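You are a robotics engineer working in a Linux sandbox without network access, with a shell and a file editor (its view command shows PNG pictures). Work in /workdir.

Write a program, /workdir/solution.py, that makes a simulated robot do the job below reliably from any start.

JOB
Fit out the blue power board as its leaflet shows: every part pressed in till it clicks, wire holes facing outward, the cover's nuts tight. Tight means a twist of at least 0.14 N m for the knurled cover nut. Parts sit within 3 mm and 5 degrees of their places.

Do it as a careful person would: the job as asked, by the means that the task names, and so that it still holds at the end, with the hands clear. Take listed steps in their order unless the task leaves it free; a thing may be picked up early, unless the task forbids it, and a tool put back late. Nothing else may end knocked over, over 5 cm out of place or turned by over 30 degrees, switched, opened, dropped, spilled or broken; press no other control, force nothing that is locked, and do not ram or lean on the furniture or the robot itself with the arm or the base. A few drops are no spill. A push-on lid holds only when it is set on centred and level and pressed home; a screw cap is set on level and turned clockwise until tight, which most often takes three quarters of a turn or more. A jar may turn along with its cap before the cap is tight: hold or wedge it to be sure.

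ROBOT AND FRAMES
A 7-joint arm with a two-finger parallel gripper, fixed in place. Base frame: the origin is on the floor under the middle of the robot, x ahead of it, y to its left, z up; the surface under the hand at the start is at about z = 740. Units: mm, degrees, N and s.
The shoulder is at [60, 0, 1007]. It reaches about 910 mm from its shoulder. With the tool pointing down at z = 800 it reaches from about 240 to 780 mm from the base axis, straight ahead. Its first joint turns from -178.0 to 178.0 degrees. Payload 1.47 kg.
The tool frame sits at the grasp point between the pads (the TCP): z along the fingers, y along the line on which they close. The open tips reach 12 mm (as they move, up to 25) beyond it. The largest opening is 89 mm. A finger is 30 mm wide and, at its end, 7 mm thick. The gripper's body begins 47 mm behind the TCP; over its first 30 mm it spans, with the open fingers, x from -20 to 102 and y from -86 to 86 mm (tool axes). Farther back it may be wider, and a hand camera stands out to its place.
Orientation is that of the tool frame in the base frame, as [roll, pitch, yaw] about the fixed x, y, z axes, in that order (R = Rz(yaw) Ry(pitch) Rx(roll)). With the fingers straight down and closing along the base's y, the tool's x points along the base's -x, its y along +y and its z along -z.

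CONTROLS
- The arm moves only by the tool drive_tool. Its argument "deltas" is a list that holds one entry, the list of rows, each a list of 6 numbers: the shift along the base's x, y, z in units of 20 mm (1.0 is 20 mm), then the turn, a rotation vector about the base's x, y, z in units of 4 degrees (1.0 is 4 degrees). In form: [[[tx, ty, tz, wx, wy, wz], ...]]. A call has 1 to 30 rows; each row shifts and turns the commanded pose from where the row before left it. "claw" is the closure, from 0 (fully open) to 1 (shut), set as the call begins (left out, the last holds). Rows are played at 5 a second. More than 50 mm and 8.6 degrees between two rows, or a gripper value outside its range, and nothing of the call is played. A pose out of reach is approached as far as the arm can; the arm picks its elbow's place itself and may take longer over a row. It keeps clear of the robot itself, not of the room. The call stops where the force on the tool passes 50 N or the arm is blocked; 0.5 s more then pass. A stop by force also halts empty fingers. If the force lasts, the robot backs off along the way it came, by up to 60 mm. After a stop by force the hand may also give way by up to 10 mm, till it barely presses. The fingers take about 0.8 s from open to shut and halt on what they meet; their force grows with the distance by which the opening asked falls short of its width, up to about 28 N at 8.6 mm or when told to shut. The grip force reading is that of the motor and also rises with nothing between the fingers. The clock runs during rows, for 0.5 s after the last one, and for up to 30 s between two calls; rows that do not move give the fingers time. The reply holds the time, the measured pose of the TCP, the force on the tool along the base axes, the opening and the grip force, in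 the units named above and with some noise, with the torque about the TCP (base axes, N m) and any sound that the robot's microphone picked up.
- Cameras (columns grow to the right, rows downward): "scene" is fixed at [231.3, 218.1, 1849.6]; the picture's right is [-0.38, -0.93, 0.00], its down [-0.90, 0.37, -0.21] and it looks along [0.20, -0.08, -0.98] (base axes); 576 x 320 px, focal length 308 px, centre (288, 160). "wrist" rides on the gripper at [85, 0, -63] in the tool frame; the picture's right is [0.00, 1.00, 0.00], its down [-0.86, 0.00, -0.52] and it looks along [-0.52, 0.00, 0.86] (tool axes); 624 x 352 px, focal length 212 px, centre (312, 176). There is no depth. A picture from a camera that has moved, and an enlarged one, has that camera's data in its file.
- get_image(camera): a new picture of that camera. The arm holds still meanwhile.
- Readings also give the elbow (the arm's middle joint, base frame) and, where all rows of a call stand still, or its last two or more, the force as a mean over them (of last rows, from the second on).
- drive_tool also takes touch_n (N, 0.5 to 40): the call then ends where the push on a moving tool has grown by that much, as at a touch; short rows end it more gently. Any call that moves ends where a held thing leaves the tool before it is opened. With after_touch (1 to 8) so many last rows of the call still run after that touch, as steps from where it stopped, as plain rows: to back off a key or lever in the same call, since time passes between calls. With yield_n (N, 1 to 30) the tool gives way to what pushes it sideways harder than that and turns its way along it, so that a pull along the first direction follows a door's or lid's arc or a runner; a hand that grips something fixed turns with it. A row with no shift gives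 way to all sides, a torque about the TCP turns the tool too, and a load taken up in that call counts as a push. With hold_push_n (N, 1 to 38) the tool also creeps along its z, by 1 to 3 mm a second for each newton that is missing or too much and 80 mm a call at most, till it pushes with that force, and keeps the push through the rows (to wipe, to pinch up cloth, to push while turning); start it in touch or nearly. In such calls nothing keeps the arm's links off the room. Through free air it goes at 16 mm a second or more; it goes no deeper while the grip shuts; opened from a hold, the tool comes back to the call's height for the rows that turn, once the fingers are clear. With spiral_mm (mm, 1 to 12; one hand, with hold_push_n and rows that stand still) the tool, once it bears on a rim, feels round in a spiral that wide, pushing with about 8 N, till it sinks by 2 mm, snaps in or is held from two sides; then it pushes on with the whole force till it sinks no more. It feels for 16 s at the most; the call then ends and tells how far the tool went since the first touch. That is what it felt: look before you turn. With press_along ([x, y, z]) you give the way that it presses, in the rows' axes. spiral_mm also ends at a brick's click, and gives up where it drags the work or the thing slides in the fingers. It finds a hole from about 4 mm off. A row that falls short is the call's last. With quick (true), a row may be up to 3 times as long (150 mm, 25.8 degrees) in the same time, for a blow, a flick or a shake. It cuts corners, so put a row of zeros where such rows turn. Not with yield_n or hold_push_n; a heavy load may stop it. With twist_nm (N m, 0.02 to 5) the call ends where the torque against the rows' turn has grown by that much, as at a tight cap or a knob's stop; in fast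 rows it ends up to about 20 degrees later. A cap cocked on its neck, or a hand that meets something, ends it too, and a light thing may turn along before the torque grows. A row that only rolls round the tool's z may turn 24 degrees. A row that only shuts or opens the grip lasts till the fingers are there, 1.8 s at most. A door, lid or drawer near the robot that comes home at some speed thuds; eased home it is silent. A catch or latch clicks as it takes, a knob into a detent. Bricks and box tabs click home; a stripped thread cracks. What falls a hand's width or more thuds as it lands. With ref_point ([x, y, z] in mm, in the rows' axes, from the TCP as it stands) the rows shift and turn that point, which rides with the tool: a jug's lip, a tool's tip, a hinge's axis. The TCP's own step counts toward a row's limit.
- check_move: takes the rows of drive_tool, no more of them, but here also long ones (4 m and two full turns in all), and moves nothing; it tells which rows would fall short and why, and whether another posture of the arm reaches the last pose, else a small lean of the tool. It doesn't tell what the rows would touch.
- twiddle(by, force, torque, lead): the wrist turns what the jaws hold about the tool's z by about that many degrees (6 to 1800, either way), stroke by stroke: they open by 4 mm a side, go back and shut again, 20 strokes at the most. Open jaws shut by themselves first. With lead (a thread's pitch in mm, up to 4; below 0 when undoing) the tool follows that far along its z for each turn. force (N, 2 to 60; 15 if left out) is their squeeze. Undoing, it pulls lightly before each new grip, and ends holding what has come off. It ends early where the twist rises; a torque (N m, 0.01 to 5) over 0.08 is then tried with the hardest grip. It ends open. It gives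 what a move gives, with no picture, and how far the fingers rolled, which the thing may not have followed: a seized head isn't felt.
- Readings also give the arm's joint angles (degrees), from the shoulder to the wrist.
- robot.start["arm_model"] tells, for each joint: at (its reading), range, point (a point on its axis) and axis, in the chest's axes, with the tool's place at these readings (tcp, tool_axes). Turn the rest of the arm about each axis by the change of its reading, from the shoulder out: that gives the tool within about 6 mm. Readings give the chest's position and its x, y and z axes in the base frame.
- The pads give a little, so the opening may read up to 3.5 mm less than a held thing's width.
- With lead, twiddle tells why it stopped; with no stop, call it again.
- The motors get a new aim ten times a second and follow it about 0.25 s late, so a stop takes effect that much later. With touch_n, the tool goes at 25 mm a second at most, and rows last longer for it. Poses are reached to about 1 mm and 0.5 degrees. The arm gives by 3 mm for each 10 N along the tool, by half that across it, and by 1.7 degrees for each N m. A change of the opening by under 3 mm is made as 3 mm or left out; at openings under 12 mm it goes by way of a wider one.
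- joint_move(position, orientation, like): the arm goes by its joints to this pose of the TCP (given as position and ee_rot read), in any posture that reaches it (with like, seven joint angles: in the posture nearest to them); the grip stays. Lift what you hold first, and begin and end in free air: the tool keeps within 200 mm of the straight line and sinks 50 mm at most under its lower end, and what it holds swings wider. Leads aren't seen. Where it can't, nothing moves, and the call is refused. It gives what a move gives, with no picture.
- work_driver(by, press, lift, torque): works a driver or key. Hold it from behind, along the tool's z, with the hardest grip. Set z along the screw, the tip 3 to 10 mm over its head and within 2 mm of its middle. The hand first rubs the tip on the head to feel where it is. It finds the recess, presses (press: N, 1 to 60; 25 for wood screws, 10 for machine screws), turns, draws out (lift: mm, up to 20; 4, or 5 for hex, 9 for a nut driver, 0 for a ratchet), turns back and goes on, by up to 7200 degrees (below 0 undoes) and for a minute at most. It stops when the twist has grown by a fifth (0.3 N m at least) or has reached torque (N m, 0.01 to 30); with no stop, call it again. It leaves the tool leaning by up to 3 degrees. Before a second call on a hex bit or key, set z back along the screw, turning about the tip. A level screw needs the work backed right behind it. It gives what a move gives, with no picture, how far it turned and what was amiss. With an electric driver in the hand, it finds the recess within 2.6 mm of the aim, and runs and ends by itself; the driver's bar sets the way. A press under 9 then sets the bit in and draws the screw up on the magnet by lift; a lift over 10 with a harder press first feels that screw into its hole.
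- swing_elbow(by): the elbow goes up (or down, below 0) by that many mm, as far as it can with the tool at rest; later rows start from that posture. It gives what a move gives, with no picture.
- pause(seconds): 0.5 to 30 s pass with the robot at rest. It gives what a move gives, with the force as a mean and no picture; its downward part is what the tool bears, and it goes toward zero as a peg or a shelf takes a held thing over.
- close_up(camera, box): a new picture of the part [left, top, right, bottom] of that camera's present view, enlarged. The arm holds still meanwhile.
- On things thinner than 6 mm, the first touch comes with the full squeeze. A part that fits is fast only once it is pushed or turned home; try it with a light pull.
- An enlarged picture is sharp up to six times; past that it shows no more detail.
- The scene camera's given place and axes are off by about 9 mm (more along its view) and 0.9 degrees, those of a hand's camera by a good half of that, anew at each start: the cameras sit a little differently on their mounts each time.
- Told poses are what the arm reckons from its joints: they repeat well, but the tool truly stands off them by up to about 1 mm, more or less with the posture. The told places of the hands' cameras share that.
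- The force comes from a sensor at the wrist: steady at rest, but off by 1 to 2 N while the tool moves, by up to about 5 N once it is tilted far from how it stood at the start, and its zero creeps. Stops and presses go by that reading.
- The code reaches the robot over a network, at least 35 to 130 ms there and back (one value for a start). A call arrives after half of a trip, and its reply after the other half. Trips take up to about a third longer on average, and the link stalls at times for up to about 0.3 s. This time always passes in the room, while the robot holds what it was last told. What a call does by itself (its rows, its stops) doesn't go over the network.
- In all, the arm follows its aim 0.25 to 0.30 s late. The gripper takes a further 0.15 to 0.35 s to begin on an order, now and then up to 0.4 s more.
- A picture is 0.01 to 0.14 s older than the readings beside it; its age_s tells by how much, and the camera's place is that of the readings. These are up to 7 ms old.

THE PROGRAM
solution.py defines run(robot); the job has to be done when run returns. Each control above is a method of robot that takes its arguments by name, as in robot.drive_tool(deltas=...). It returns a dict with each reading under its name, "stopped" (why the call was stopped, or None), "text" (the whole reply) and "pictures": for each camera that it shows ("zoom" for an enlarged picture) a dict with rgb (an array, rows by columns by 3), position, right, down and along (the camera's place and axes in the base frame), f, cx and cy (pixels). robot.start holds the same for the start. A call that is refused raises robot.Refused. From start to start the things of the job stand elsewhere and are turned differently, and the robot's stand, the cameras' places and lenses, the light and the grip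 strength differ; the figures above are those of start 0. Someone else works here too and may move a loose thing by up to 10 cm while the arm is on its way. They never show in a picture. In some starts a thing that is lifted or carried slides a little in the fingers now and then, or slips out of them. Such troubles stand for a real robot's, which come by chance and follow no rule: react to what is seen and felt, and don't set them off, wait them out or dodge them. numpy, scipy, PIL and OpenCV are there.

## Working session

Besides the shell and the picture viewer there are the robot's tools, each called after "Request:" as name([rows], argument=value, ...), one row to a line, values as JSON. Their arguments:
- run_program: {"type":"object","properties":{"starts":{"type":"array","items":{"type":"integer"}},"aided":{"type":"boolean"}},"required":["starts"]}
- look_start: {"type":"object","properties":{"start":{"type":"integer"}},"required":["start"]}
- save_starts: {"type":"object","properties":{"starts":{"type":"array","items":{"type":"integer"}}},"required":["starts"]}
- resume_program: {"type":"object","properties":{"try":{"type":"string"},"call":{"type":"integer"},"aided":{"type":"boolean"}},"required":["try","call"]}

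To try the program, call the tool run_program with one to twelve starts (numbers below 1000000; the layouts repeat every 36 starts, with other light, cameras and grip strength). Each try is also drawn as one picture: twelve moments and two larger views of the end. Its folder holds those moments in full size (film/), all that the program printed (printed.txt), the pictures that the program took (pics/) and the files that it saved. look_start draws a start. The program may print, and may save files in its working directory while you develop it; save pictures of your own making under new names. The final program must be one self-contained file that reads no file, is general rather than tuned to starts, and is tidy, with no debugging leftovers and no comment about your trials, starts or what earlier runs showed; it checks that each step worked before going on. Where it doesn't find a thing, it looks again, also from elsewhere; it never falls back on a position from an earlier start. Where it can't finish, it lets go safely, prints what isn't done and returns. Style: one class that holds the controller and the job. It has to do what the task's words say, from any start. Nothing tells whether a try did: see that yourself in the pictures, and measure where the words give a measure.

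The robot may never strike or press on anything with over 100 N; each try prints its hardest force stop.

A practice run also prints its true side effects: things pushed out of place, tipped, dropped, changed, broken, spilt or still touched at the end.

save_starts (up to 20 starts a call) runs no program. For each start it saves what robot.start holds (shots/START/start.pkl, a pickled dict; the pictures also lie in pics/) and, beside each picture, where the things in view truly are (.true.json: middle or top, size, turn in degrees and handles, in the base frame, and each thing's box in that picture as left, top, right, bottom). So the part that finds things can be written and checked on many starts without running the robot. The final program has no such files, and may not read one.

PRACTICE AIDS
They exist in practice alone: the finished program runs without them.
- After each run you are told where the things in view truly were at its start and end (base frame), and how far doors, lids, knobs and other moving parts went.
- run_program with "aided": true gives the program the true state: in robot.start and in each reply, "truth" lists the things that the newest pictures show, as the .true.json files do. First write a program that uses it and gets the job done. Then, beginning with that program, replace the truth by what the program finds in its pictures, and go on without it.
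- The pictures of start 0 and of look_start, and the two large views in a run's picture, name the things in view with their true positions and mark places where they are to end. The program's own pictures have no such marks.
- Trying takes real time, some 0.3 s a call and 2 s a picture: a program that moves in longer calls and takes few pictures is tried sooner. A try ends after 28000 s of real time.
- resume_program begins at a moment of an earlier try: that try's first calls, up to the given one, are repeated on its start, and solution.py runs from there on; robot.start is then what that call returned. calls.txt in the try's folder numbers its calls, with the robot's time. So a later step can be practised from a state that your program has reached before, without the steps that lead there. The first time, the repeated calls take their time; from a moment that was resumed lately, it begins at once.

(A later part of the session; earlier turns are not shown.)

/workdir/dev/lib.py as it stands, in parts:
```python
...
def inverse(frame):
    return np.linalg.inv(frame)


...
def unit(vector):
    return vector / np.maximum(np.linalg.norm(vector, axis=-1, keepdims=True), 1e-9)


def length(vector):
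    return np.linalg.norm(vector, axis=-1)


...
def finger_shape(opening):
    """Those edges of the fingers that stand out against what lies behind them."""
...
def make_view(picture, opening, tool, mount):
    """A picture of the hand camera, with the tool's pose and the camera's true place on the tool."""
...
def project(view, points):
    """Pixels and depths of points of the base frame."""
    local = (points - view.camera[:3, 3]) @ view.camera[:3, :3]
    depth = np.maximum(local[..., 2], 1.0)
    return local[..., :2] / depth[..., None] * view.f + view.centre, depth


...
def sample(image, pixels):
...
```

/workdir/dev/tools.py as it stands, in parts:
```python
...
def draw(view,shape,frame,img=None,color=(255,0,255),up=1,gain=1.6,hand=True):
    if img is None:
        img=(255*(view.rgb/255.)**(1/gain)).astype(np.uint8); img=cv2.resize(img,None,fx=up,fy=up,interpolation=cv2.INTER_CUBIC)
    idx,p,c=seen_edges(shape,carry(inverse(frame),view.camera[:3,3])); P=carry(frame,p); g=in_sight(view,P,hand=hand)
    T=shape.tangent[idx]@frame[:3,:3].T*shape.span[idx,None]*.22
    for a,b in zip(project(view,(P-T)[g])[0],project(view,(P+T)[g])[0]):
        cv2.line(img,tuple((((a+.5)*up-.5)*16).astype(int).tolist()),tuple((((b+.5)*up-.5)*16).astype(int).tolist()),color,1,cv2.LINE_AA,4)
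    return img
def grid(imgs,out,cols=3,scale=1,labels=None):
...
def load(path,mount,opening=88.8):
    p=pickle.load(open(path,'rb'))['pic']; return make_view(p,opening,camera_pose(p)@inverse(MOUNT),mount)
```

Request:
run_program(starts=[0,3,4,5,11,12,14,20,24,27,28,31], aided=true)

```text
start 0: the program ran to its end; ended at 46 s after 51 calls; force stops 0; side effects: none; picture: runs/016_start0/film.png
truly, at the start (base frame, mm): blue power board middle [545.0, 53.0, 765.0], turned -89.0 degrees; clear fuse cover middle [665.0, 76.0, 747.0], turned -89.0 degrees; black relay middle [540.0, 404.0, 754.0], turned -136.0 degrees; grey relay middle [345.0, 166.0, 754.0], turned -28.0 degrees; yellow relay middle [668.0, 371.0, 754.0], turned 118.0 degrees; teal relay middle [620.0, 232.0, 761.0], turned 169.0 degrees; purple blade fuse middle [356.0, -325.0, 742.0], turned 132.0 degrees; orange blade fuse middle [452.0, -309.0, 742.0], turned -26.0 degrees; brown blade fuse middle [744.0, -298.0, 742.0], turned -75.0 degrees; red blade fuse middle [595.0, -173.0, 756.0], turned -12.0 degrees; blue blade fuse middle [673.0, -306.0, 742.0], turned 130.0 degrees; yellow blade fuse middle [469.0, -217.0, 749.0], turned -178.0 degrees; finned converter module middle [367.0, 362.0, 754.0], turned -167.0 degrees; round alarm buzzer middle [697.0, -76.0, 751.0], turned -34.0 degrees; six pole terminal middle [798.0, -312.0, 747.0], turned -86.0 degrees; two pole terminal middle [645.0, -138.0, 753.0], turned 113.0 degrees
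truly, at the end (base frame, mm): blue power board middle [545.0, 53.0, 765.0], turned -89.0 degrees; clear fuse cover middle [665.0, 76.0, 747.0], turned -89.0 degrees; black relay middle [540.0, 404.0, 754.0], turned -136.0 degrees; grey relay middle [345.0, 166.0, 754.0], turned -28.0 degrees; yellow relay middle [668.0, 371.0, 754.0], turned 118.0 degrees; teal relay middle [620.0, 232.0, 761.0], turned 169.0 degrees; purple blade fuse middle [356.0, -325.0, 742.0], turned 132.0 degrees; orange blade fuse middle [452.0, -309.0, 742.0], turned -26.0 degrees; brown blade fuse middle [744.0, -298.0, 742.0], turned -75.0 degrees; red blade fuse middle [595.0, -173.0, 756.0], turned -12.0 degrees; blue blade fuse middle [673.0, -306.0, 742.0], turned 130.0 degrees; yellow blade fuse middle [469.0, -217.0, 749.0], turned -178.0 degrees; finned converter module middle [367.0, 362.0, 754.0], turned -167.0 degrees; round alarm buzzer middle [697.0, -76.0, 751.0], turned -34.0 degrees; six pole terminal middle [798.0, -312.0, 747.0], turned -86.0 degrees; two pole terminal middle [645.0, -138.0, 753.0], turned 113.0 degrees
mount [ 90.26   3.71 -75.73] [-0.5  -0.51  0.55] 0.9721043078124519 told [ 85.7   0.3 -63.1]

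start 3: the program ran to its end; ended at 49 s after 53 calls; force stops 0; side effects: none; picture: runs/016_start3/film.png
truly, at the start (base frame, mm): blue power board middle [371.0, 48.0, 765.0], turned -84.0 degrees; clear fuse cover middle [618.0, -42.0, 747.0], turned -82.0 degrees; black relay middle [431.0, 322.0, 754.0], turned 139.0 degrees; grey relay middle [706.0, 78.0, 754.0], turned 170.0 degrees; yellow relay middle [716.0, 164.0, 754.0], turned 163.0 degrees; teal relay middle [623.0, 107.0, 754.0], turned -32.0 degrees; purple blade fuse middle [532.0, 22.0, 742.0], turned 54.0 degrees; orange blade fuse middle [698.0, -175.0, 746.0], turned 0.0 degrees; brown blade fuse middle [524.0, -215.0, 748.0], turned -165.0 degrees; red blade fuse middle [562.0, -334.0, 748.0], turned 178.0 degrees; blue blade fuse middle [428.0, -159.0, 742.0], turned 7.0 degrees; yellow blade fuse middle [532.0, -130.0, 742.0], turned -78.0 degrees; finned converter module middle [735.0, 254.0, 754.0], turned -97.0 degrees; round alarm buzzer middle [716.0, 6.0, 751.0], turned 78.0 degrees; six pole terminal middle [414.0, -294.0, 747.0], turned 132.0 degrees; two pole terminal middle [379.0, -231.0, 747.0], turned -113.0 degrees
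truly, at the end (base frame, mm): blue power board middle [371.0, 48.0, 765.0], turned -84.0 degrees; clear fuse cover middle [618.0, -42.0, 747.0], turned -82.0 degrees; grey relay middle [706.0, 78.0, 754.0], turned 170.0 degrees; teal relay middle [623.0, 107.0, 754.0], turned -32.0 degrees; orange blade fuse middle [698.0, -175.0, 746.0], turned 0.0 degrees; brown blade fuse middle [524.0, -215.0, 748.0], turned -165.0 degrees; red blade fuse middle [562.0, -334.0, 748.0], turned 178.0 degrees; blue blade fuse middle [428.0, -159.0, 742.0], turned 7.0 degrees; yellow blade fuse middle [532.0, -130.0, 742.0], turned -78.0 degrees; finned converter module middle [735.0, 254.0, 754.0], turned -97.0 degrees; round alarm buzzer middle [716.0, 6.0, 751.0], turned 78.0 degrees; six pole terminal middle [414.0, -294.0, 747.0], turned 132.0 degrees; two pole terminal middle [379.0, -231.0, 747.0], turned -113.0 degrees; four pole terminal middle [701.0, -340.0, 747.0], turned 42.0 degrees; three pole terminal middle [454.0, -140.0, 747.0], turned 106.0 degrees; five pole terminal middle [743.0, -283.0, 747.0], turned -60.0 degrees
mount [ 88.72   3.35 -76.48] [ 0.27 -0.14  0.66] 0.7652190059133437 told [ 85.71   0.11 -62.75]

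start 4: the program ran to its end; ended at 51 s after 51 calls; force stops 0; side effects: none; picture: runs/016_start4/film.png
truly, at the start (base frame, mm): blue power board middle [602.0, 193.0, 765.0], turned -90.0 degrees; clear fuse cover middle [714.0, 176.0, 747.0], turned -93.0 degrees; black relay middle [552.0, 382.0, 760.0], turned -95.0 degrees; grey relay middle [792.0, 444.0, 754.0], turned 34.0 degrees; yellow relay middle [534.0, 462.0, 760.0], turned 165.0 degrees; teal relay middle [778.0, 226.0, 754.0], turned 148.0 degrees; purple blade fuse middle [755.0, -45.0, 742.0], turned -136.0 degrees; orange blade fuse middle [493.0, 136.0, 742.0], turned -72.0 degrees; brown blade fuse middle [828.0, -57.0, 742.0], turned 62.0 degrees; red blade fuse middle [461.0, -113.0, 742.0], turned -39.0 degrees; blue blade fuse middle [498.0, 24.0, 742.0], turned -80.0 degrees; yellow blade fuse middle [758.0, -109.0, 742.0], turned -159.0 degrees; finned converter module middle [469.0, 317.0, 754.0], turned 94.0 degrees; round alarm buzzer middle [666.0, 489.0, 756.0], turned -69.0 degrees; six pole terminal middle [718.0, -94.0, 753.0], turned 28.0 degrees; two pole terminal middle [627.0, -173.0, 747.0], turned -91.0 degrees
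truly, at the end (base frame, mm): blue power board middle [602.0, 193.0, 765.0], turned -90.0 degrees; clear fuse cover middle [714.0, 176.0, 747.0], turned -93.0 degrees; black relay middle [552.0, 382.0, 760.0], turned -95.0 degrees; grey relay middle [792.0, 444.0, 754.0], turned 34.0 degrees; yellow relay middle [534.0, 462.0, 760.0], turned 165.0 degrees; teal relay middle [778.0, 226.0, 754.0], turned 148.0 degrees; purple blade fuse middle [755.0, -45.0, 742.0], turned -136.0 degrees; orange blade fuse middle [493.0, 136.0, 742.0], turned -72.0 degrees; brown blade fuse middle [828.0, -57.0, 742.0], turned 62.0 degrees; blue blade fuse middle [498.0, 24.0, 742.0], turned -80.0 degrees; yellow blade fuse middle [758.0, -109.0, 742.0], turned -159.0 degrees; finned converter module middle [469.0, 317.0, 754.0], turned 94.0 degrees; round alarm buzzer middle [666.0, 489.0, 756.0], turned -69.0 degrees; six pole terminal middle [718.0, -94.0, 753.0], turned 28.0 degrees; two pole terminal middle [627.0, -173.0, 747.0], turned -91.0 degrees; four pole terminal middle [431.0, 241.0, 747.0], turned 60.0 degrees
mount [ 87.16   2.81 -63.3 ] [ 0.06 -0.5   0.07] 0.954290626300717 told [ 86.5    0.25 -64.7 ]

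start 5: the program ran to its end; ended at 50 s after 53 calls; force stops 0; side effects: none; picture: runs/016_start5/film.png
truly, at the start (base frame, mm): blue power board middle [439.0, -11.0, 765.0], turned -30.0 degrees; clear fuse cover middle [639.0, -51.0, 747.0], turned 91.0 degrees; black relay middle [696.0, 267.0, 758.0], turned 8.0 degrees; grey relay middle [572.0, 339.0, 754.0], turned 129.0 degrees; yellow relay middle [687.0, 366.0, 754.0], turned -147.0 degrees; teal relay middle [746.0, 295.0, 754.0], turned 122.0 degrees; purple blade fuse middle [682.0, -181.0, 742.0], turned 180.0 degrees; orange blade fuse middle [274.0, -214.0, 742.0], turned 178.0 degrees; brown blade fuse middle [669.0, -329.0, 748.0], turned 37.0 degrees; red blade fuse middle [589.0, -259.0, 748.0], turned -127.0 degrees; blue blade fuse middle [375.0, -296.0, 742.0], turned 166.0 degrees; yellow blade fuse middle [441.0, -347.0, 742.0], turned 10.0 degrees; finned converter module middle [319.0, 198.0, 754.0], turned 95.0 degrees; round alarm buzzer middle [706.0, 119.0, 751.0], turned 151.0 degrees; six pole terminal middle [529.0, -370.0, 747.0], turned 28.0 degrees; two pole terminal middle [698.0, 66.0, 747.0], turned -85.0 degrees
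truly, at the end (base frame, mm): blue power board middle [439.0, -11.0, 765.0], turned -30.0 degrees; clear fuse cover middle [639.0, -51.0, 747.0], turned 91.0 degrees; black relay middle [696.0, 267.0, 758.0], turned 8.0 degrees; grey relay middle [572.0, 339.0, 754.0], turned 129.0 degrees; yellow relay middle [687.0, 366.0, 754.0], turned -147.0 degrees; teal relay middle [746.0, 295.0, 754.0], turned 122.0 degrees; purple blade fuse middle [682.0, -181.0, 742.0], turned 180.0 degrees; orange blade fuse middle [274.0, -214.0, 742.0], turned 178.0 degrees; brown blade fuse middle [669.0, -329.0, 748.0], turned 37.0 degrees; red blade fuse middle [589.0, -259.0, 748.0], turned -127.0 degrees; blue blade fuse middle [375.0, -296.0, 742.0], turned 166.0 degrees; yellow blade fuse middle [441.0, -347.0, 742.0], turned 10.0 degrees; finned converter module middle [319.0, 198.0, 754.0], turned 95.0 degrees; round alarm buzzer middle [706.0, 119.0, 751.0], turned 151.0 degrees; six pole terminal middle [529.0, -370.0, 747.0], turned 28.0 degrees; two pole terminal middle [698.0, 66.0, 747.0], turned -85.0 degrees
mount [ 87.04   3.28 -70.55] [0.29 0.11 0.49] 0.8771963116796249 told [ 85.9  -0.1 -64.7]

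start 11: the program ran to its end; ended at 53 s after 51 calls; force stops 0; side effects: none; picture: runs/016_start11/film.png
truly, at the start (base frame, mm): blue power board middle [546.0, -10.0, 765.0], turned -92.0 degrees; clear fuse cover middle [709.0, -44.0, 747.0], turned -94.0 degrees; black relay middle [723.0, 264.0, 754.0], turned 118.0 degrees; grey relay middle [725.0, 119.0, 754.0], turned 2.0 degrees; yellow relay middle [526.0, 292.0, 760.0], turned 82.0 degrees; teal relay middle [663.0, 352.0, 754.0], turned -42.0 degrees; purple blade fuse middle [672.0, -344.0, 748.0], turned -96.0 degrees; orange blade fuse middle [469.0, -267.0, 747.0], turned -163.0 degrees; brown blade fuse middle [410.0, -364.0, 742.0], turned -17.0 degrees; red blade fuse middle [395.0, -224.0, 742.0], turned -167.0 degrees; blue blade fuse middle [582.0, -183.0, 748.0], turned -8.0 degrees; yellow blade fuse middle [762.0, -253.0, 742.0], turned 84.0 degrees; finned converter module middle [396.0, 275.0, 754.0], turned -80.0 degrees; round alarm buzzer middle [519.0, 357.0, 751.0], turned 101.0 degrees; six pole terminal middle [651.0, -258.0, 753.0], turned -22.0 degrees; two pole terminal middle [485.0, -365.0, 747.0], turned -57.0 degrees
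truly, at the end (base frame, mm): blue power board middle [546.0, -10.0, 765.0], turned -92.0 degrees; clear fuse cover middle [709.0, -44.0, 747.0], turned -94.0 degrees; black relay middle [723.0, 264.0, 754.0], turned 118.0 degrees; grey relay middle [725.0, 119.0, 754.0], turned 2.0 degrees; purple blade fuse middle [672.0, -344.0, 748.0], turned -96.0 degrees; orange blade fuse middle [469.0, -267.0, 747.0], turned -163.0 degrees; brown blade fuse middle [410.0, -364.0, 742.0], turned -17.0 degrees; red blade fuse middle [395.0, -224.0, 742.0], turned -167.0 degrees; blue blade fuse middle [582.0, -183.0, 748.0], turned -8.0 degrees; yellow blade fuse middle [762.0, -253.0, 742.0], turned 84.0 degrees; finned converter module middle [396.0, 275.0, 754.0], turned -80.0 degrees; six pole terminal middle [651.0, -258.0, 753.0], turned -22.0 degrees; two pole terminal middle [485.0, -365.0, 747.0], turned -57.0 degrees; four pole terminal middle [739.0, -181.0, 747.0], turned -46.0 degrees; three pole terminal middle [404.0, -110.0, 747.0], turned 96.0 degrees; five pole terminal middle [405.0, 81.0, 747.0], turned -12.0 degrees
mount [ 81.09   5.72 -63.27] [-0.13  0.55 -0.02] 0.9542143812173969 told [ 86.59  -0.35 -64.75]

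start 12: the program ran to its end; ended at 49 s after 51 calls; force stops 0; side effects: none; picture: runs/016_start12/film.png
truly, at the start (base frame, mm): blue power board middle [404.0, 143.0, 765.0], turned 2.0 degrees; clear fuse cover middle [674.0, 144.0, 747.0], turned -86.0 degrees; black relay middle [494.0, 416.0, 760.0], turned -177.0 degrees; grey relay middle [335.0, 263.0, 754.0], turned 164.0 degrees; yellow relay middle [601.0, 291.0, 754.0], turned -87.0 degrees; teal relay middle [730.0, 284.0, 754.0], turned 14.0 degrees; purple blade fuse middle [524.0, 278.0, 742.0], turned -170.0 degrees; orange blade fuse middle [610.0, 163.0, 742.0], turned 94.0 degrees; brown blade fuse middle [599.0, -135.0, 748.0], turned -146.0 degrees; red blade fuse middle [596.0, -102.0, 754.0], turned -180.0 degrees; blue blade fuse middle [717.0, -132.0, 742.0], turned -164.0 degrees; yellow blade fuse middle [764.0, 52.0, 742.0], turned -3.0 degrees; finned converter module middle [533.0, 545.0, 754.0], turned -47.0 degrees; round alarm buzzer middle [629.0, 559.0, 751.0], turned -89.0 degrees; six pole terminal middle [746.0, -154.0, 747.0], turned 125.0 degrees; two pole terminal middle [518.0, -79.0, 753.0], turned 61.0 degrees
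truly, at the end (base frame, mm): blue power board middle [404.0, 143.0, 765.0], turned 2.0 degrees; clear fuse cover middle [674.0, 144.0, 747.0], turned -86.0 degrees; grey relay middle [335.0, 263.0, 754.0], turned 164.0 degrees; brown blade fuse middle [599.0, -135.0, 748.0], turned -146.0 degrees; red blade fuse middle [596.0, -102.0, 754.0], turned -180.0 degrees; blue blade fuse middle [717.0, -132.0, 742.0], turned -164.0 degrees; six pole terminal middle [746.0, -154.0, 747.0], turned 125.0 degrees; four pole terminal middle [427.0, -35.0, 747.0], turned 61.0 degrees; three pole terminal middle [346.0, -54.0, 747.0], turned 40.0 degrees; five pole terminal middle [390.0, 19.0, 747.0], turned -28.0 degrees; knurled cover nut middle [481.0, -169.0, 746.0], turned 29.0 degrees; cream spacer plate middle [613.0, -304.0, 759.0], turned 0.0 degrees; keypad circuit board middle [613.0, -374.0, 770.0], turned 0.0 degrees; plate holder middle [613.0, -304.0, 749.0], turned -90.0 degrees; black switch plate middle [613.0, -234.0, 759.0], turned 0.0 degrees; keypad base middle [523.0, -572.0, 758.0], turned -90.0 degrees
mount [ 92.01   2.97 -69.02] [ 0.   -0.52  0.24] 0.8898302822896679 told [ 86.    -0.55 -64.6 ]

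start 14: the program ran to its end; ended at 48 s after 51 calls; force stops 0; side effects: none; picture: runs/016_start14/film.png
truly, at the start (base frame, mm): blue power board middle [466.0, 94.0, 765.0], turned -171.0 degrees; clear fuse cover middle [673.0, 102.0, 747.0], turned -88.0 degrees; black relay middle [552.0, 326.0, 760.0], turned 137.0 degrees; grey relay middle [471.0, 407.0, 757.0], turned 81.0 degrees; yellow relay middle [526.0, 391.0, 760.0], turned 71.0 degrees; purple blade fuse middle [649.0, -68.0, 747.0], turned 83.0 degrees; orange blade fuse middle [773.0, -272.0, 742.0], turned -11.0 degrees; brown blade fuse middle [582.0, -226.0, 748.0], turned -103.0 degrees; red blade fuse middle [612.0, -98.0, 748.0], turned -90.0 degrees; blue blade fuse middle [704.0, -140.0, 744.0], turned 6.0 degrees; yellow blade fuse middle [592.0, -162.0, 748.0], turned -43.0 degrees; finned converter module middle [781.0, 358.0, 754.0], turned -20.0 degrees; round alarm buzzer middle [401.0, 301.0, 751.0], turned -20.0 degrees; six pole terminal middle [431.0, -96.0, 747.0], turned -65.0 degrees; two pole terminal middle [556.0, -265.0, 747.0], turned -166.0 degrees; four pole terminal middle [496.0, -259.0, 747.0], turned -96.0 degrees
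truly, at the end (base frame, mm): blue power board middle [466.0, 94.0, 765.0], turned -171.0 degrees; clear fuse cover middle [673.0, 102.0, 747.0], turned -88.0 degrees; black relay middle [552.0, 326.0, 760.0], turned 137.0 degrees; yellow relay middle [526.0, 391.0, 760.0], turned 71.0 degrees; teal relay middle [643.0, 461.0, 754.0], turned -76.0 degrees; purple blade fuse middle [649.0, -68.0, 747.0], turned 83.0 degrees; orange blade fuse middle [773.0, -272.0, 742.0], turned -11.0 degrees; brown blade fuse middle [582.0, -226.0, 748.0], turned -103.0 degrees; red blade fuse middle [612.0, -98.0, 748.0], turned -90.0 degrees; blue blade fuse middle [704.0, -140.0, 744.0], turned 6.0 degrees; yellow blade fuse middle [592.0, -162.0, 748.0], turned -43.0 degrees; finned converter module middle [781.0, 358.0, 754.0], turned -20.0 degrees; six pole terminal middle [431.0, -96.0, 747.0], turned -65.0 degrees; two pole terminal middle [556.0, -265.0, 747.0], turned -166.0 degrees; four pole terminal middle [496.0, -259.0, 747.0], turned -96.0 degrees; three pole terminal middle [600.0, -32.0, 747.0], turned 69.0 degrees
mount [ 82.98   0.45 -67.61] [-0.32  0.07 -0.2 ] 0.827447668563759 told [ 86.   -0.4 -64.7]

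start 20: the program ran to its end; ended at 52 s after 51 calls; force stops 0; side effects: none; picture: runs/016_start20/film.png
truly, at the start (base frame, mm): blue power board middle [545.0, 1.0, 765.0], turned -92.0 degrees; clear fuse cover middle [373.0, 40.0, 747.0], turned 74.0 degrees; black relay middle [502.0, 264.0, 765.0], turned -76.0 degrees; grey relay middle [719.0, 54.0, 754.0], turned -12.0 degrees; yellow relay middle [720.0, 306.0, 754.0], turned 2.0 degrees; teal relay middle [662.0, 68.0, 754.0], turned -98.0 degrees; purple blade fuse middle [362.0, -83.0, 742.0], turned 61.0 degrees; orange blade fuse middle [694.0, -195.0, 747.0], turned -7.0 degrees; brown blade fuse middle [561.0, -181.0, 748.0], turned 73.0 degrees; red blade fuse middle [419.0, -133.0, 742.0], turned 40.0 degrees; blue blade fuse middle [648.0, -198.0, 748.0], turned 157.0 degrees; yellow blade fuse middle [552.0, -234.0, 748.0], turned 71.0 degrees; finned converter module middle [352.0, 250.0, 754.0], turned -47.0 degrees; round alarm buzzer middle [404.0, 326.0, 751.0], turned 137.0 degrees; six pole terminal middle [760.0, -310.0, 747.0], turned -121.0 degrees; two pole terminal middle [445.0, -238.0, 747.0], turned -141.0 degrees
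truly, at the end (base frame, mm): blue power board middle [545.0, 1.0, 765.0], turned -92.0 degrees; clear fuse cover middle [373.0, 40.0, 747.0], turned 74.0 degrees; black relay middle [502.0, 264.0, 765.0], turned -76.0 degrees; grey relay middle [719.0, 54.0, 754.0], turned -12.0 degrees; yellow relay middle [720.0, 306.0, 754.0], turned 2.0 degrees; teal relay middle [662.0, 68.0, 754.0], turned -98.0 degrees; purple blade fuse middle [362.0, -83.0, 742.0], turned 61.0 degrees; orange blade fuse middle [694.0, -195.0, 747.0], turned -7.0 degrees; brown blade fuse middle [561.0, -181.0, 748.0], turned 73.0 degrees; red blade fuse middle [419.0, -133.0, 742.0], turned 40.0 degrees; blue blade fuse middle [648.0, -198.0, 748.0], turned 157.0 degrees; yellow blade fuse middle [552.0, -234.0, 748.0], turned 71.0 degrees; finned converter module middle [352.0, 250.0, 754.0], turned -47.0 degrees; round alarm buzzer middle [404.0, 326.0, 751.0], turned 137.0 degrees; six pole terminal middle [760.0, -310.0, 747.0], turned -121.0 degrees; two pole terminal middle [445.0, -238.0, 747.0], turned -141.0 degrees
mount [ 84.01  -2.67 -61.08] [-0.46  0.22 -0.23] 0.8918089812568397 told [ 85.7  -0.2 -64.5]

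start 24: the program ran to its end; ended at 48 s after 51 calls; force stops 0; side effects: none; picture: runs/016_start24/film.png
truly, at the start (base frame, mm): blue power board middle [612.0, 123.0, 765.0], turned -92.0 degrees; clear fuse cover middle [723.0, 138.0, 747.0], turned -90.0 degrees; black relay middle [608.0, 458.0, 758.0], turned 91.0 degrees; grey relay middle [785.0, 452.0, 754.0], turned -136.0 degrees; yellow relay middle [641.0, 304.0, 760.0], turned -84.0 degrees; teal relay middle [452.0, 70.0, 754.0], turned -160.0 degrees; purple blade fuse middle [801.0, -217.0, 742.0], turned -84.0 degrees; orange blade fuse middle [750.0, 33.0, 742.0], turned 156.0 degrees; brown blade fuse middle [711.0, -236.0, 742.0], turned -125.0 degrees; red blade fuse middle [421.0, 108.0, 742.0], turned -83.0 degrees; blue blade fuse middle [748.0, -157.0, 746.0], turned -10.0 degrees; yellow blade fuse middle [417.0, -74.0, 742.0], turned -178.0 degrees; finned converter module middle [393.0, 303.0, 754.0], turned -160.0 degrees; round alarm buzzer middle [423.0, 241.0, 751.0], turned 153.0 degrees; six pole terminal middle [389.0, -169.0, 747.0], turned 174.0 degrees; two pole terminal middle [502.0, 3.0, 747.0], turned -140.0 degrees
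truly, at the end (base frame, mm): blue power board middle [612.0, 123.0, 765.0], turned -92.0 degrees; clear fuse cover middle [723.0, 138.0, 747.0], turned -90.0 degrees; black relay middle [608.0, 458.0, 758.0], turned 91.0 degrees; grey relay middle [785.0, 452.0, 754.0], turned -136.0 degrees; yellow relay middle [641.0, 304.0, 760.0], turned -84.0 degrees; teal relay middle [452.0, 70.0, 754.0], turned -160.0 degrees; purple blade fuse middle [801.0, -217.0, 742.0], turned -84.0 degrees; orange blade fuse middle [750.0, 33.0, 742.0], turned 156.0 degrees; brown blade fuse middle [711.0, -236.0, 742.0], turned -125.0 degrees; red blade fuse middle [421.0, 108.0, 742.0], turned -83.0 degrees; blue blade fuse middle [748.0, -157.0, 746.0], turned -10.0 degrees; finned converter module middle [393.0, 303.0, 754.0], turned -160.0 degrees; round alarm buzzer middle [423.0, 241.0, 751.0], turned 153.0 degrees; six pole terminal middle [389.0, -169.0, 747.0], turned 174.0 degrees; two pole terminal middle [502.0, 3.0, 747.0], turned -140.0 degrees; four pole terminal middle [424.0, 12.0, 747.0], turned -23.0 degrees
mount [ 85.87  -0.65 -59.9 ] [-0.25  0.1   0.06] 0.9155985932556989 told [ 85.69   0.05 -64.85]

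start 27: the program ran to its end; ended at 49 s after 51 calls; force stops 0; side effects: none; picture: runs/016_start27/film.png
truly, at the start (base frame, mm): blue power board middle [556.0, -16.0, 765.0], turned -89.0 degrees; clear fuse cover middle [673.0, -12.0, 747.0], turned -90.0 degrees; black relay middle [692.0, 212.0, 755.0], turned -3.0 degrees; grey relay middle [404.0, 72.0, 754.0], turned 100.0 degrees; yellow relay middle [718.0, 162.0, 754.0], turned -178.0 degrees; teal relay middle [396.0, 136.0, 754.0], turned 62.0 degrees; purple blade fuse middle [531.0, -256.0, 748.0], turned -88.0 degrees; orange blade fuse middle [482.0, -309.0, 748.0], turned -94.0 degrees; brown blade fuse middle [443.0, -218.0, 742.0], turned -22.0 degrees; red blade fuse middle [577.0, -212.0, 748.0], turned -176.0 degrees; blue blade fuse middle [588.0, -175.0, 748.0], turned 99.0 degrees; yellow blade fuse middle [421.0, -42.0, 742.0], turned 56.0 degrees; finned converter module middle [552.0, 368.0, 754.0], turned -70.0 degrees; round alarm buzzer middle [708.0, 280.0, 751.0], turned 23.0 degrees; six pole terminal middle [703.0, -286.0, 751.0], turned 164.0 degrees; two pole terminal middle [729.0, -33.0, 747.0], turned 127.0 degrees
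truly, at the end (base frame, mm): blue power board middle [556.0, -16.0, 765.0], turned -89.0 degrees; clear fuse cover middle [673.0, -12.0, 747.0], turned -90.0 degrees; black relay middle [692.0, 212.0, 755.0], turned -3.0 degrees; grey relay middle [404.0, 72.0, 754.0], turned 100.0 degrees; yellow relay middle [718.0, 162.0, 754.0], turned -178.0 degrees; teal relay middle [396.0, 136.0, 754.0], turned 62.0 degrees; purple blade fuse middle [531.0, -256.0, 748.0], turned -88.0 degrees; orange blade fuse middle [482.0, -309.0, 748.0], turned -94.0 degrees; brown blade fuse middle [443.0, -218.0, 742.0], turned -22.0 degrees; red blade fuse middle [577.0, -212.0, 748.0], turned -176.0 degrees; blue blade fuse middle [588.0, -175.0, 748.0], turned 99.0 degrees; yellow blade fuse middle [421.0, -42.0, 742.0], turned 56.0 degrees; finned converter module middle [552.0, 368.0, 754.0], turned -70.0 degrees; round alarm buzzer middle [708.0, 280.0, 751.0], turned 23.0 degrees; six pole terminal middle [703.0, -286.0, 751.0], turned 164.0 degrees; two pole terminal middle [729.0, -33.0, 747.0], turned 127.0 degrees
mount [ 84.23   0.93 -58.26] [0.26 0.02 0.32] 0.9417848533053166 told [ 86.9  -0.3 -64.6]

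start 28: the program ran to its end; ended at 53 s after 51 calls; force stops 0; side effects: none; picture: runs/016_start28/film.png
truly, at the start (base frame, mm): blue power board middle [537.0, -102.0, 765.0], turned -90.0 degrees; clear fuse cover middle [381.0, -10.0, 747.0], turned 97.0 degrees; black relay middle [435.0, 208.0, 754.0], turned 158.0 degrees; grey relay middle [519.0, 77.0, 765.0], turned 174.0 degrees; yellow relay middle [723.0, 220.0, 754.0], turned -64.0 degrees; teal relay middle [502.0, 129.0, 760.0], turned 175.0 degrees; purple blade fuse middle [405.0, -356.0, 742.0], turned -71.0 degrees; orange blade fuse middle [660.0, -97.0, 742.0], turned -16.0 degrees; brown blade fuse middle [579.0, -447.0, 746.0], turned -97.0 degrees; red blade fuse middle [378.0, -420.0, 742.0], turned -43.0 degrees; blue blade fuse middle [577.0, -295.0, 748.0], turned -99.0 degrees; yellow blade fuse middle [400.0, -236.0, 742.0], turned 51.0 degrees; finned converter module middle [655.0, 279.0, 754.0], turned 42.0 degrees; round alarm buzzer middle [517.0, 214.0, 752.0], turned -2.0 degrees; six pole terminal middle [701.0, -155.0, 747.0], turned 133.0 degrees; two pole terminal middle [667.0, -253.0, 751.0], turned 98.0 degrees
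truly, at the end (base frame, mm): blue power board middle [537.0, -102.0, 765.0], turned -90.0 degrees; clear fuse cover middle [381.0, -10.0, 747.0], turned 97.0 degrees; black relay middle [435.0, 208.0, 754.0], turned 158.0 degrees; grey relay middle [519.0, 77.0, 765.0], turned 174.0 degrees; yellow relay middle [723.0, 220.0, 754.0], turned -64.0 degrees; teal relay middle [502.0, 129.0, 760.0], turned 175.0 degrees; purple blade fuse middle [405.0, -356.0, 742.0], turned -71.0 degrees; orange blade fuse middle [660.0, -97.0, 742.0], turned -16.0 degrees; brown blade fuse middle [579.0, -447.0, 746.0], turned -97.0 degrees; red blade fuse middle [378.0, -420.0, 742.0], turned -43.0 degrees; blue blade fuse middle [577.0, -295.0, 748.0], turned -99.0 degrees; yellow blade fuse middle [400.0, -236.0, 742.0], turned 51.0 degrees; finned converter module middle [655.0, 279.0, 754.0], turned 42.0 degrees; round alarm buzzer middle [517.0, 214.0, 752.0], turned -2.0 degrees; six pole terminal middle [701.0, -155.0, 747.0], turned 133.0 degrees; two pole terminal middle [667.0, -253.0, 751.0], turned 98.0 degrees
mount [ 92.67   2.09 -62.94] [0.39 0.54 0.12] 0.9591610720140163 told [ 86.2   0.7 -64.5]

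start 31: the program ran to its end; ended at 48 s after 51 calls; force stops 0; side effects: none; picture: runs/016_start31/film.png
truly, at the start (base frame, mm): blue power board middle [455.0, -127.0, 765.0], turned 177.0 degrees; clear fuse cover middle [665.0, -123.0, 747.0], turned -86.0 degrees; black relay middle [725.0, 65.0, 754.0], turned -138.0 degrees; grey relay middle [642.0, 28.0, 754.0], turned -154.0 degrees; yellow relay middle [776.0, 131.0, 754.0], turned -104.0 degrees; teal relay middle [515.0, 237.0, 754.0], turned 86.0 degrees; purple blade fuse middle [600.0, -251.0, 742.0], turned -94.0 degrees; orange blade fuse middle [427.0, -479.0, 742.0], turned 38.0 degrees; brown blade fuse middle [592.0, -363.0, 748.0], turned 11.0 degrees; red blade fuse middle [752.0, -369.0, 742.0], turned -30.0 degrees; blue blade fuse middle [412.0, -358.0, 742.0], turned 129.0 degrees; yellow blade fuse middle [521.0, -457.0, 742.0], turned 126.0 degrees; finned converter module middle [434.0, 15.0, 754.0], turned 84.0 degrees; round alarm buzzer middle [506.0, -6.0, 751.0], turned 53.0 degrees; six pole terminal middle [724.0, -152.0, 747.0], turned -6.0 degrees; two pole terminal middle [689.0, -347.0, 753.0], turned 1.0 degrees
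truly, at the end (base frame, mm): blue power board middle [455.0, -127.0, 765.0], turned 177.0 degrees; clear fuse cover middle [665.0, -123.0, 747.0], turned -86.0 degrees; black relay middle [725.0, 65.0, 754.0], turned -138.0 degrees; grey relay middle [642.0, 28.0, 754.0], turned -154.0 degrees; yellow relay middle [776.0, 131.0, 754.0], turned -104.0 degrees; purple blade fuse middle [600.0, -251.0, 742.0], turned -94.0 degrees; orange blade fuse middle [427.0, -479.0, 742.0], turned 38.0 degrees; brown blade fuse middle [592.0, -363.0, 748.0], turned 11.0 degrees; red blade fuse middle [752.0, -369.0, 742.0], turned -30.0 degrees; blue blade fuse middle [412.0, -358.0, 742.0], turned 129.0 degrees; yellow blade fuse middle [521.0, -457.0, 742.0], turned 126.0 degrees; finned converter module middle [434.0, 15.0, 754.0], turned 84.0 degrees; round alarm buzzer middle [506.0, -6.0, 751.0], turned 53.0 degrees; six pole terminal middle [724.0, -152.0, 747.0], turned -6.0 degrees; two pole terminal middle [689.0, -347.0, 753.0], turned 1.0 degrees; four pole terminal middle [697.0, -276.0, 752.0], turned -179.0 degrees
mount [ 87.99  -1.12 -64.48] [-0.03 -0.26  0.01] 0.9336823048520383 told [ 86.59   0.56 -64.85]
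```

```bash
cd /workdir && cat >> dev/tools.py <<'EOF'
def unpack(p):
    v=make_view(dict(rgb=cv2.imdecode(p['png'],1),f=p['f'],cx=p['centre'][0]+.5,cy=p['centre'][1]+.5),p['opening'],p['tool'],inverse(p['tool'])@p['camera']); return v
def survey(k):
    d=pickle.load(open(sorted(glob.glob(f'/workdir/runs/*_start{k}/survey.pkl'))[-1],'rb')); d['views']=[unpack(p) for p in d['views']]; d['calib']=[unpack(p) for p in d.get('calib',[])]; return Record(**d)
def gam(i,g=1.6): return (255*(np.clip(i,0,255)/255.)**(1/g)).astype(np.uint8)
EOF
cat > dev/t.py <<'EOF'
from tools import *
I=[]
for k in(3,14,5):
    d=survey(k); I+=[draw(v,finger_shape(v.opening),v.tool,hand=False) for v in d.calib]
grid(I,'/workdir/pics/a.png',3,.8)
d=survey(12); grid([v.rgb[::-1,::-1] for v in d.views],'/workdir/pics/b.png',4,.62)
EOF
cd dev && python3 t.py
```

```text
(no output)
```

View /workdir/pics/a.png

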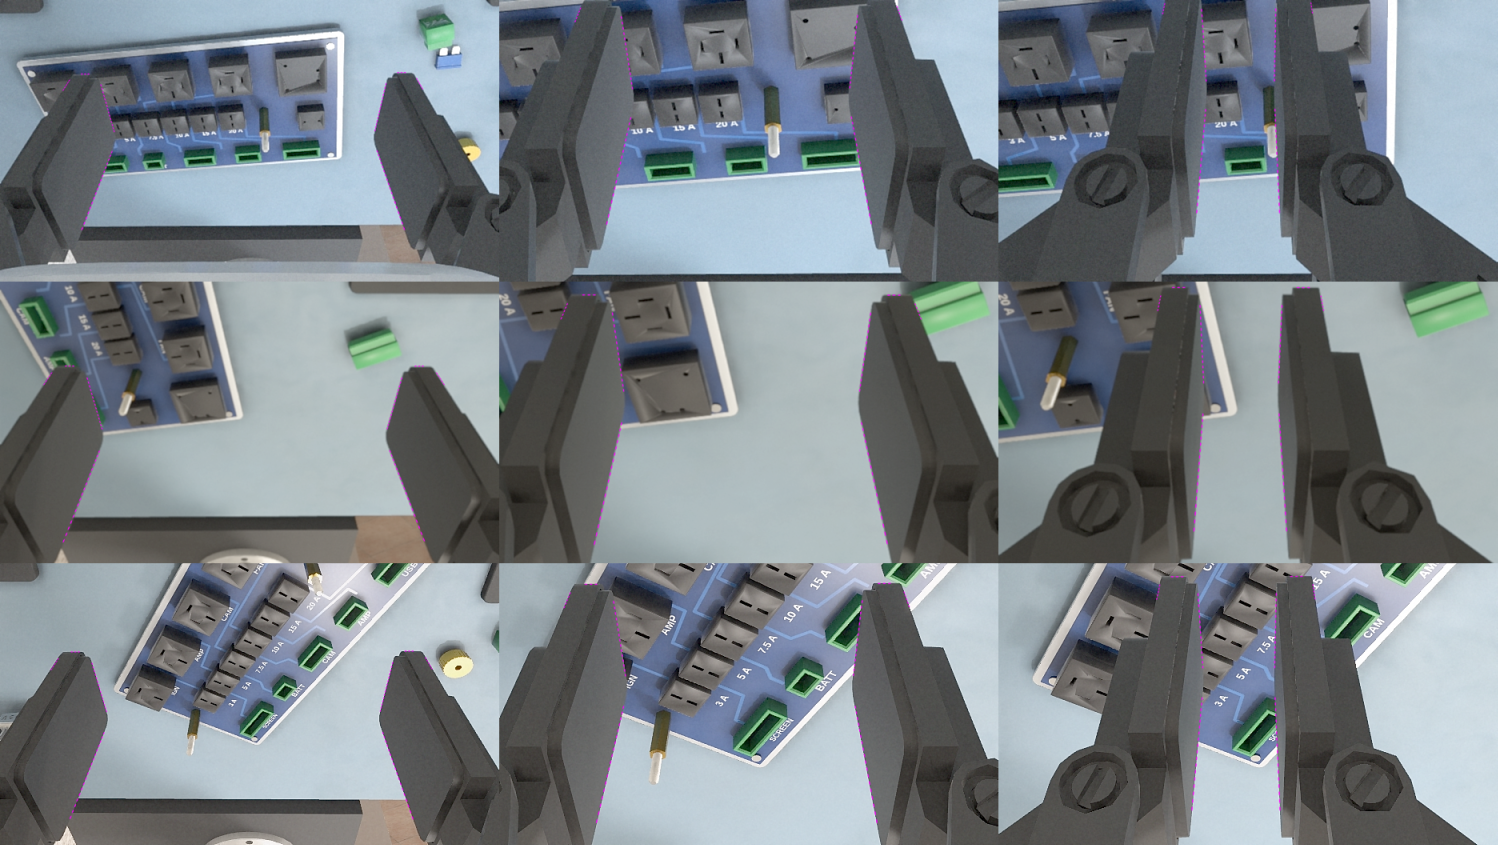

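View /workdir/pics/b.png

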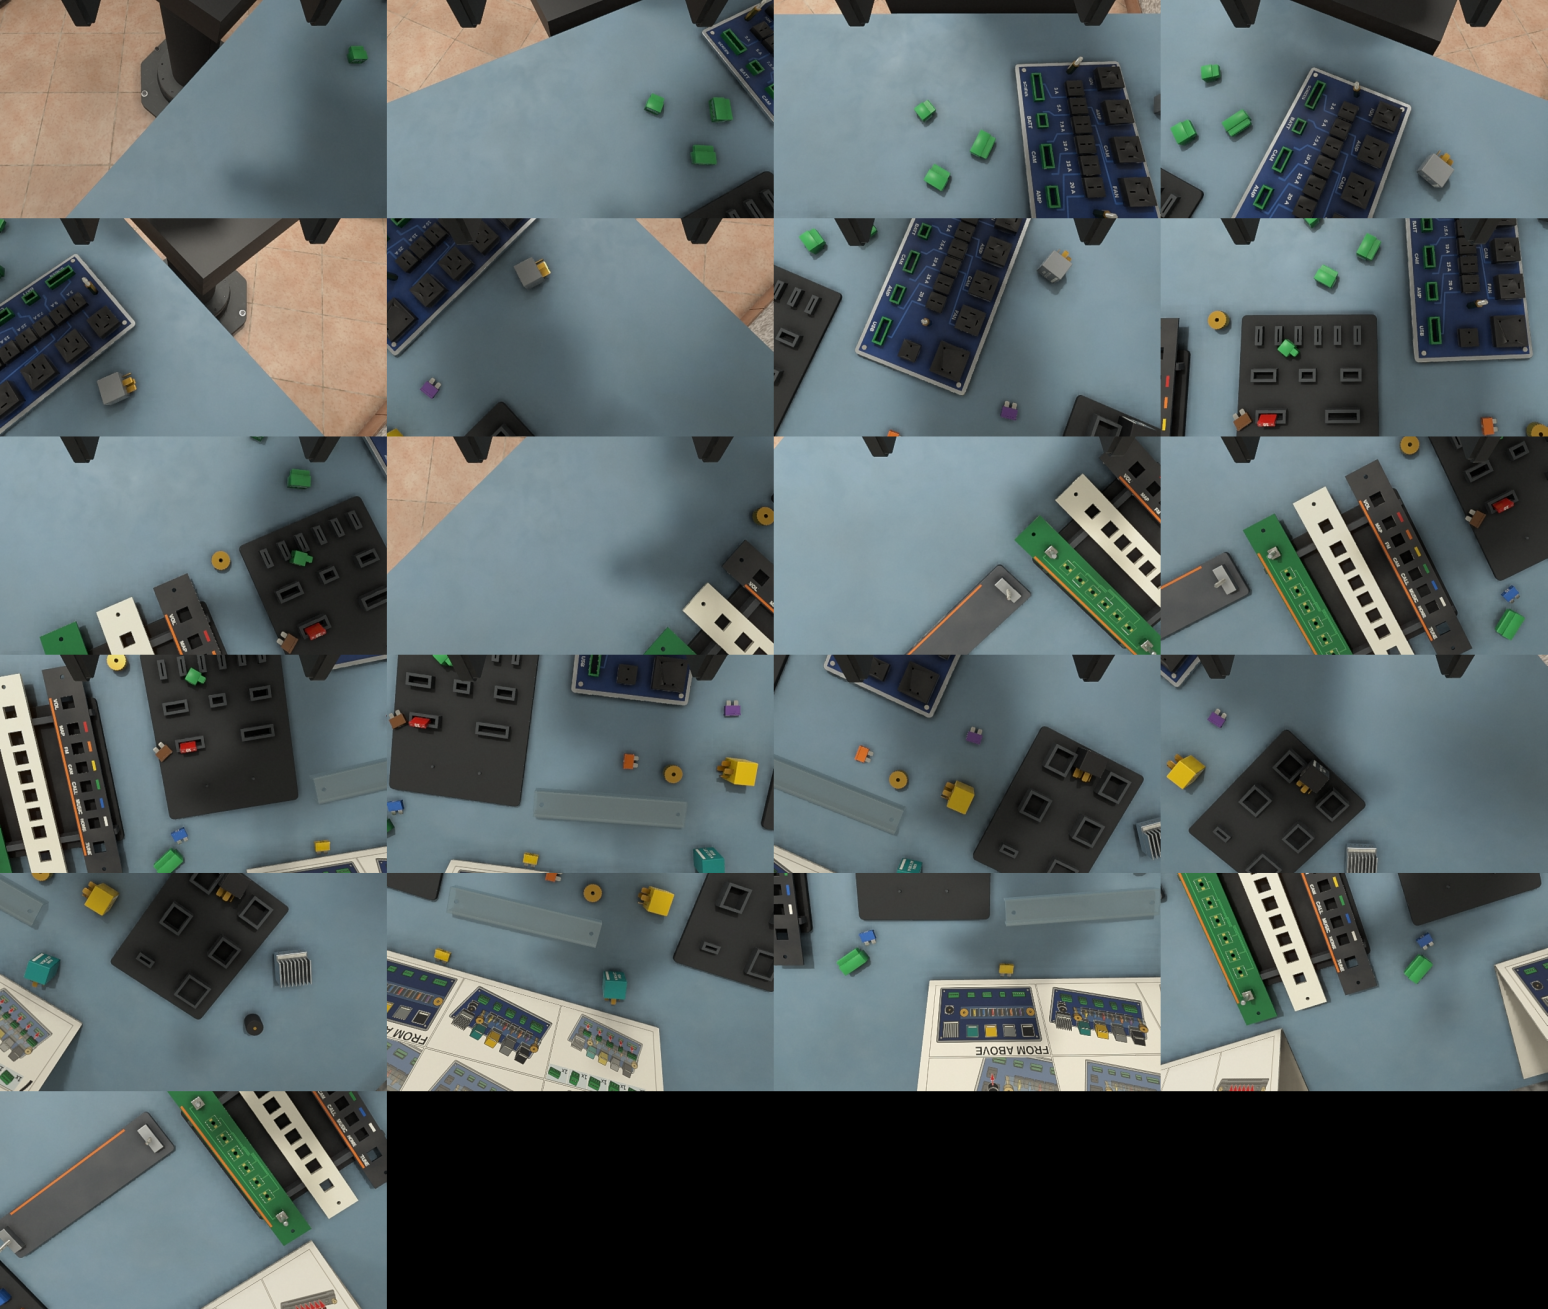

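```bash
cd /workdir && cat > dev/t.py <<'EOF'
from tools import *
KS=[0,3,4,5,11,12,14,20,24,27,28,31]
xs,ys=np.arange(220,900,1.5),np.arange(-600,650,1.5); G=np.stack([*np.meshgrid(xs[::-1],ys[::-1],indexing='ij'),np.full((len(xs),len(ys)),746.)],-1)
I=[]
for k in KS:
    d=survey(k); best=np.full(G.shape[:2],-9.); M=np.zeros(G.shape,np.uint8); cs=[]
    for v in d.views:
        px,_=project(v,G); ok=((px>3)&(px<v.size-4)).all(-1)&(px[...,1]<v.size[1]-55); w=np.where(ok,unit(v.camera[:3,3]-G)[...,2],-9); t=w>best
        M[t]=sample(v.rgb,px)[t]; best=np.maximum(best,w)
        s=v.soft[::3,::3].reshape(-1,3); flat=(length(v.dx)+length(v.dy))[::3,::3].ravel()<4*v.grain; s=s[flat&(s[:,2]>s[:,0])&(s[:,1]>50)]; cs.append(np.median(s,0))
    cs=np.array(cs); print(k,v.grain.__round__(4),np.median(cs,0),'G',cs[:,1].min().round(),cs[:,1].max().round(),'r/g',np.percentile(cs[:,0]/cs[:,1],[0,50,100]),'b/g',np.percentile(cs[:,2]/cs[:,1],[0,50,100]))
    I.append(M)
grid(I[:6],'/workdir/pics/a.png',2,labels=KS[:6]);grid(I[6:],'/workdir/pics/b.png',2,labels=KS[6:])
EOF
cd dev && python3 t.py
```

```text
0 0.003 [113.88 132.96 138.4 ] G 112.0 180.0 r/g [0.85 0.86 0.88] b/g [1.03 1.04 1.06]
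3 0.0056 [108.98 135.89 156.54] G 122.0 182.0 r/g [0.8  0.8  0.82] b/g [1.13 1.15 1.16]
4 0.0045 [112.16 140.34 159.15] G 117.0 176.0 r/g [0.8  0.8  0.82] b/g [1.11 1.13 1.14]
5 0.0044 [136.68 152.69 161.7 ] G 131.0 198.0 r/g [0.87 0.89 0.91] b/g [1.05 1.06 1.06]
11 0.0055 [ 87.84 103.16 120.32] G 95.0 143.0 r/g [0.82 0.83 0.86] b/g [1.12 1.16 1.17]
12 0.0024 [118.8  138.25 145.35] G 109.0 160.0 r/g [0.84 0.85 0.86] b/g [1.05 1.06 1.06]
14 0.0025 [118.54 136.19 139.12] G 114.0 170.0 r/g [0.87 0.88 0.9 ] b/g [1.   1.02 1.02]
20 0.0034 [ 90.01 119.25 141.07] G 97.0 147.0 r/g [0.75 0.75 0.77] b/g [1.17 1.18 1.19]
24 0.0025 [ 90.51 107.06 120.2 ] G 89.0 127.0 r/g [0.84 0.85 0.86] b/g [1.11 1.12 1.13]
27 0.0032 [ 99.36 135.08 158.25] G 110.0 172.0 r/g [0.73 0.74 0.76] b/g [1.13 1.16 1.17]
28 0.0039 [106.11 121.98 131.23] G 104.0 160.0 r/g [0.86 0.86 0.88] b/g [1.06 1.07 1.08]
31 0.0031 [132.47 154.02 164.98] G 128.0 197.0 r/g [0.85 0.86 0.88] b/g [1.06 1.07 1.08]
```

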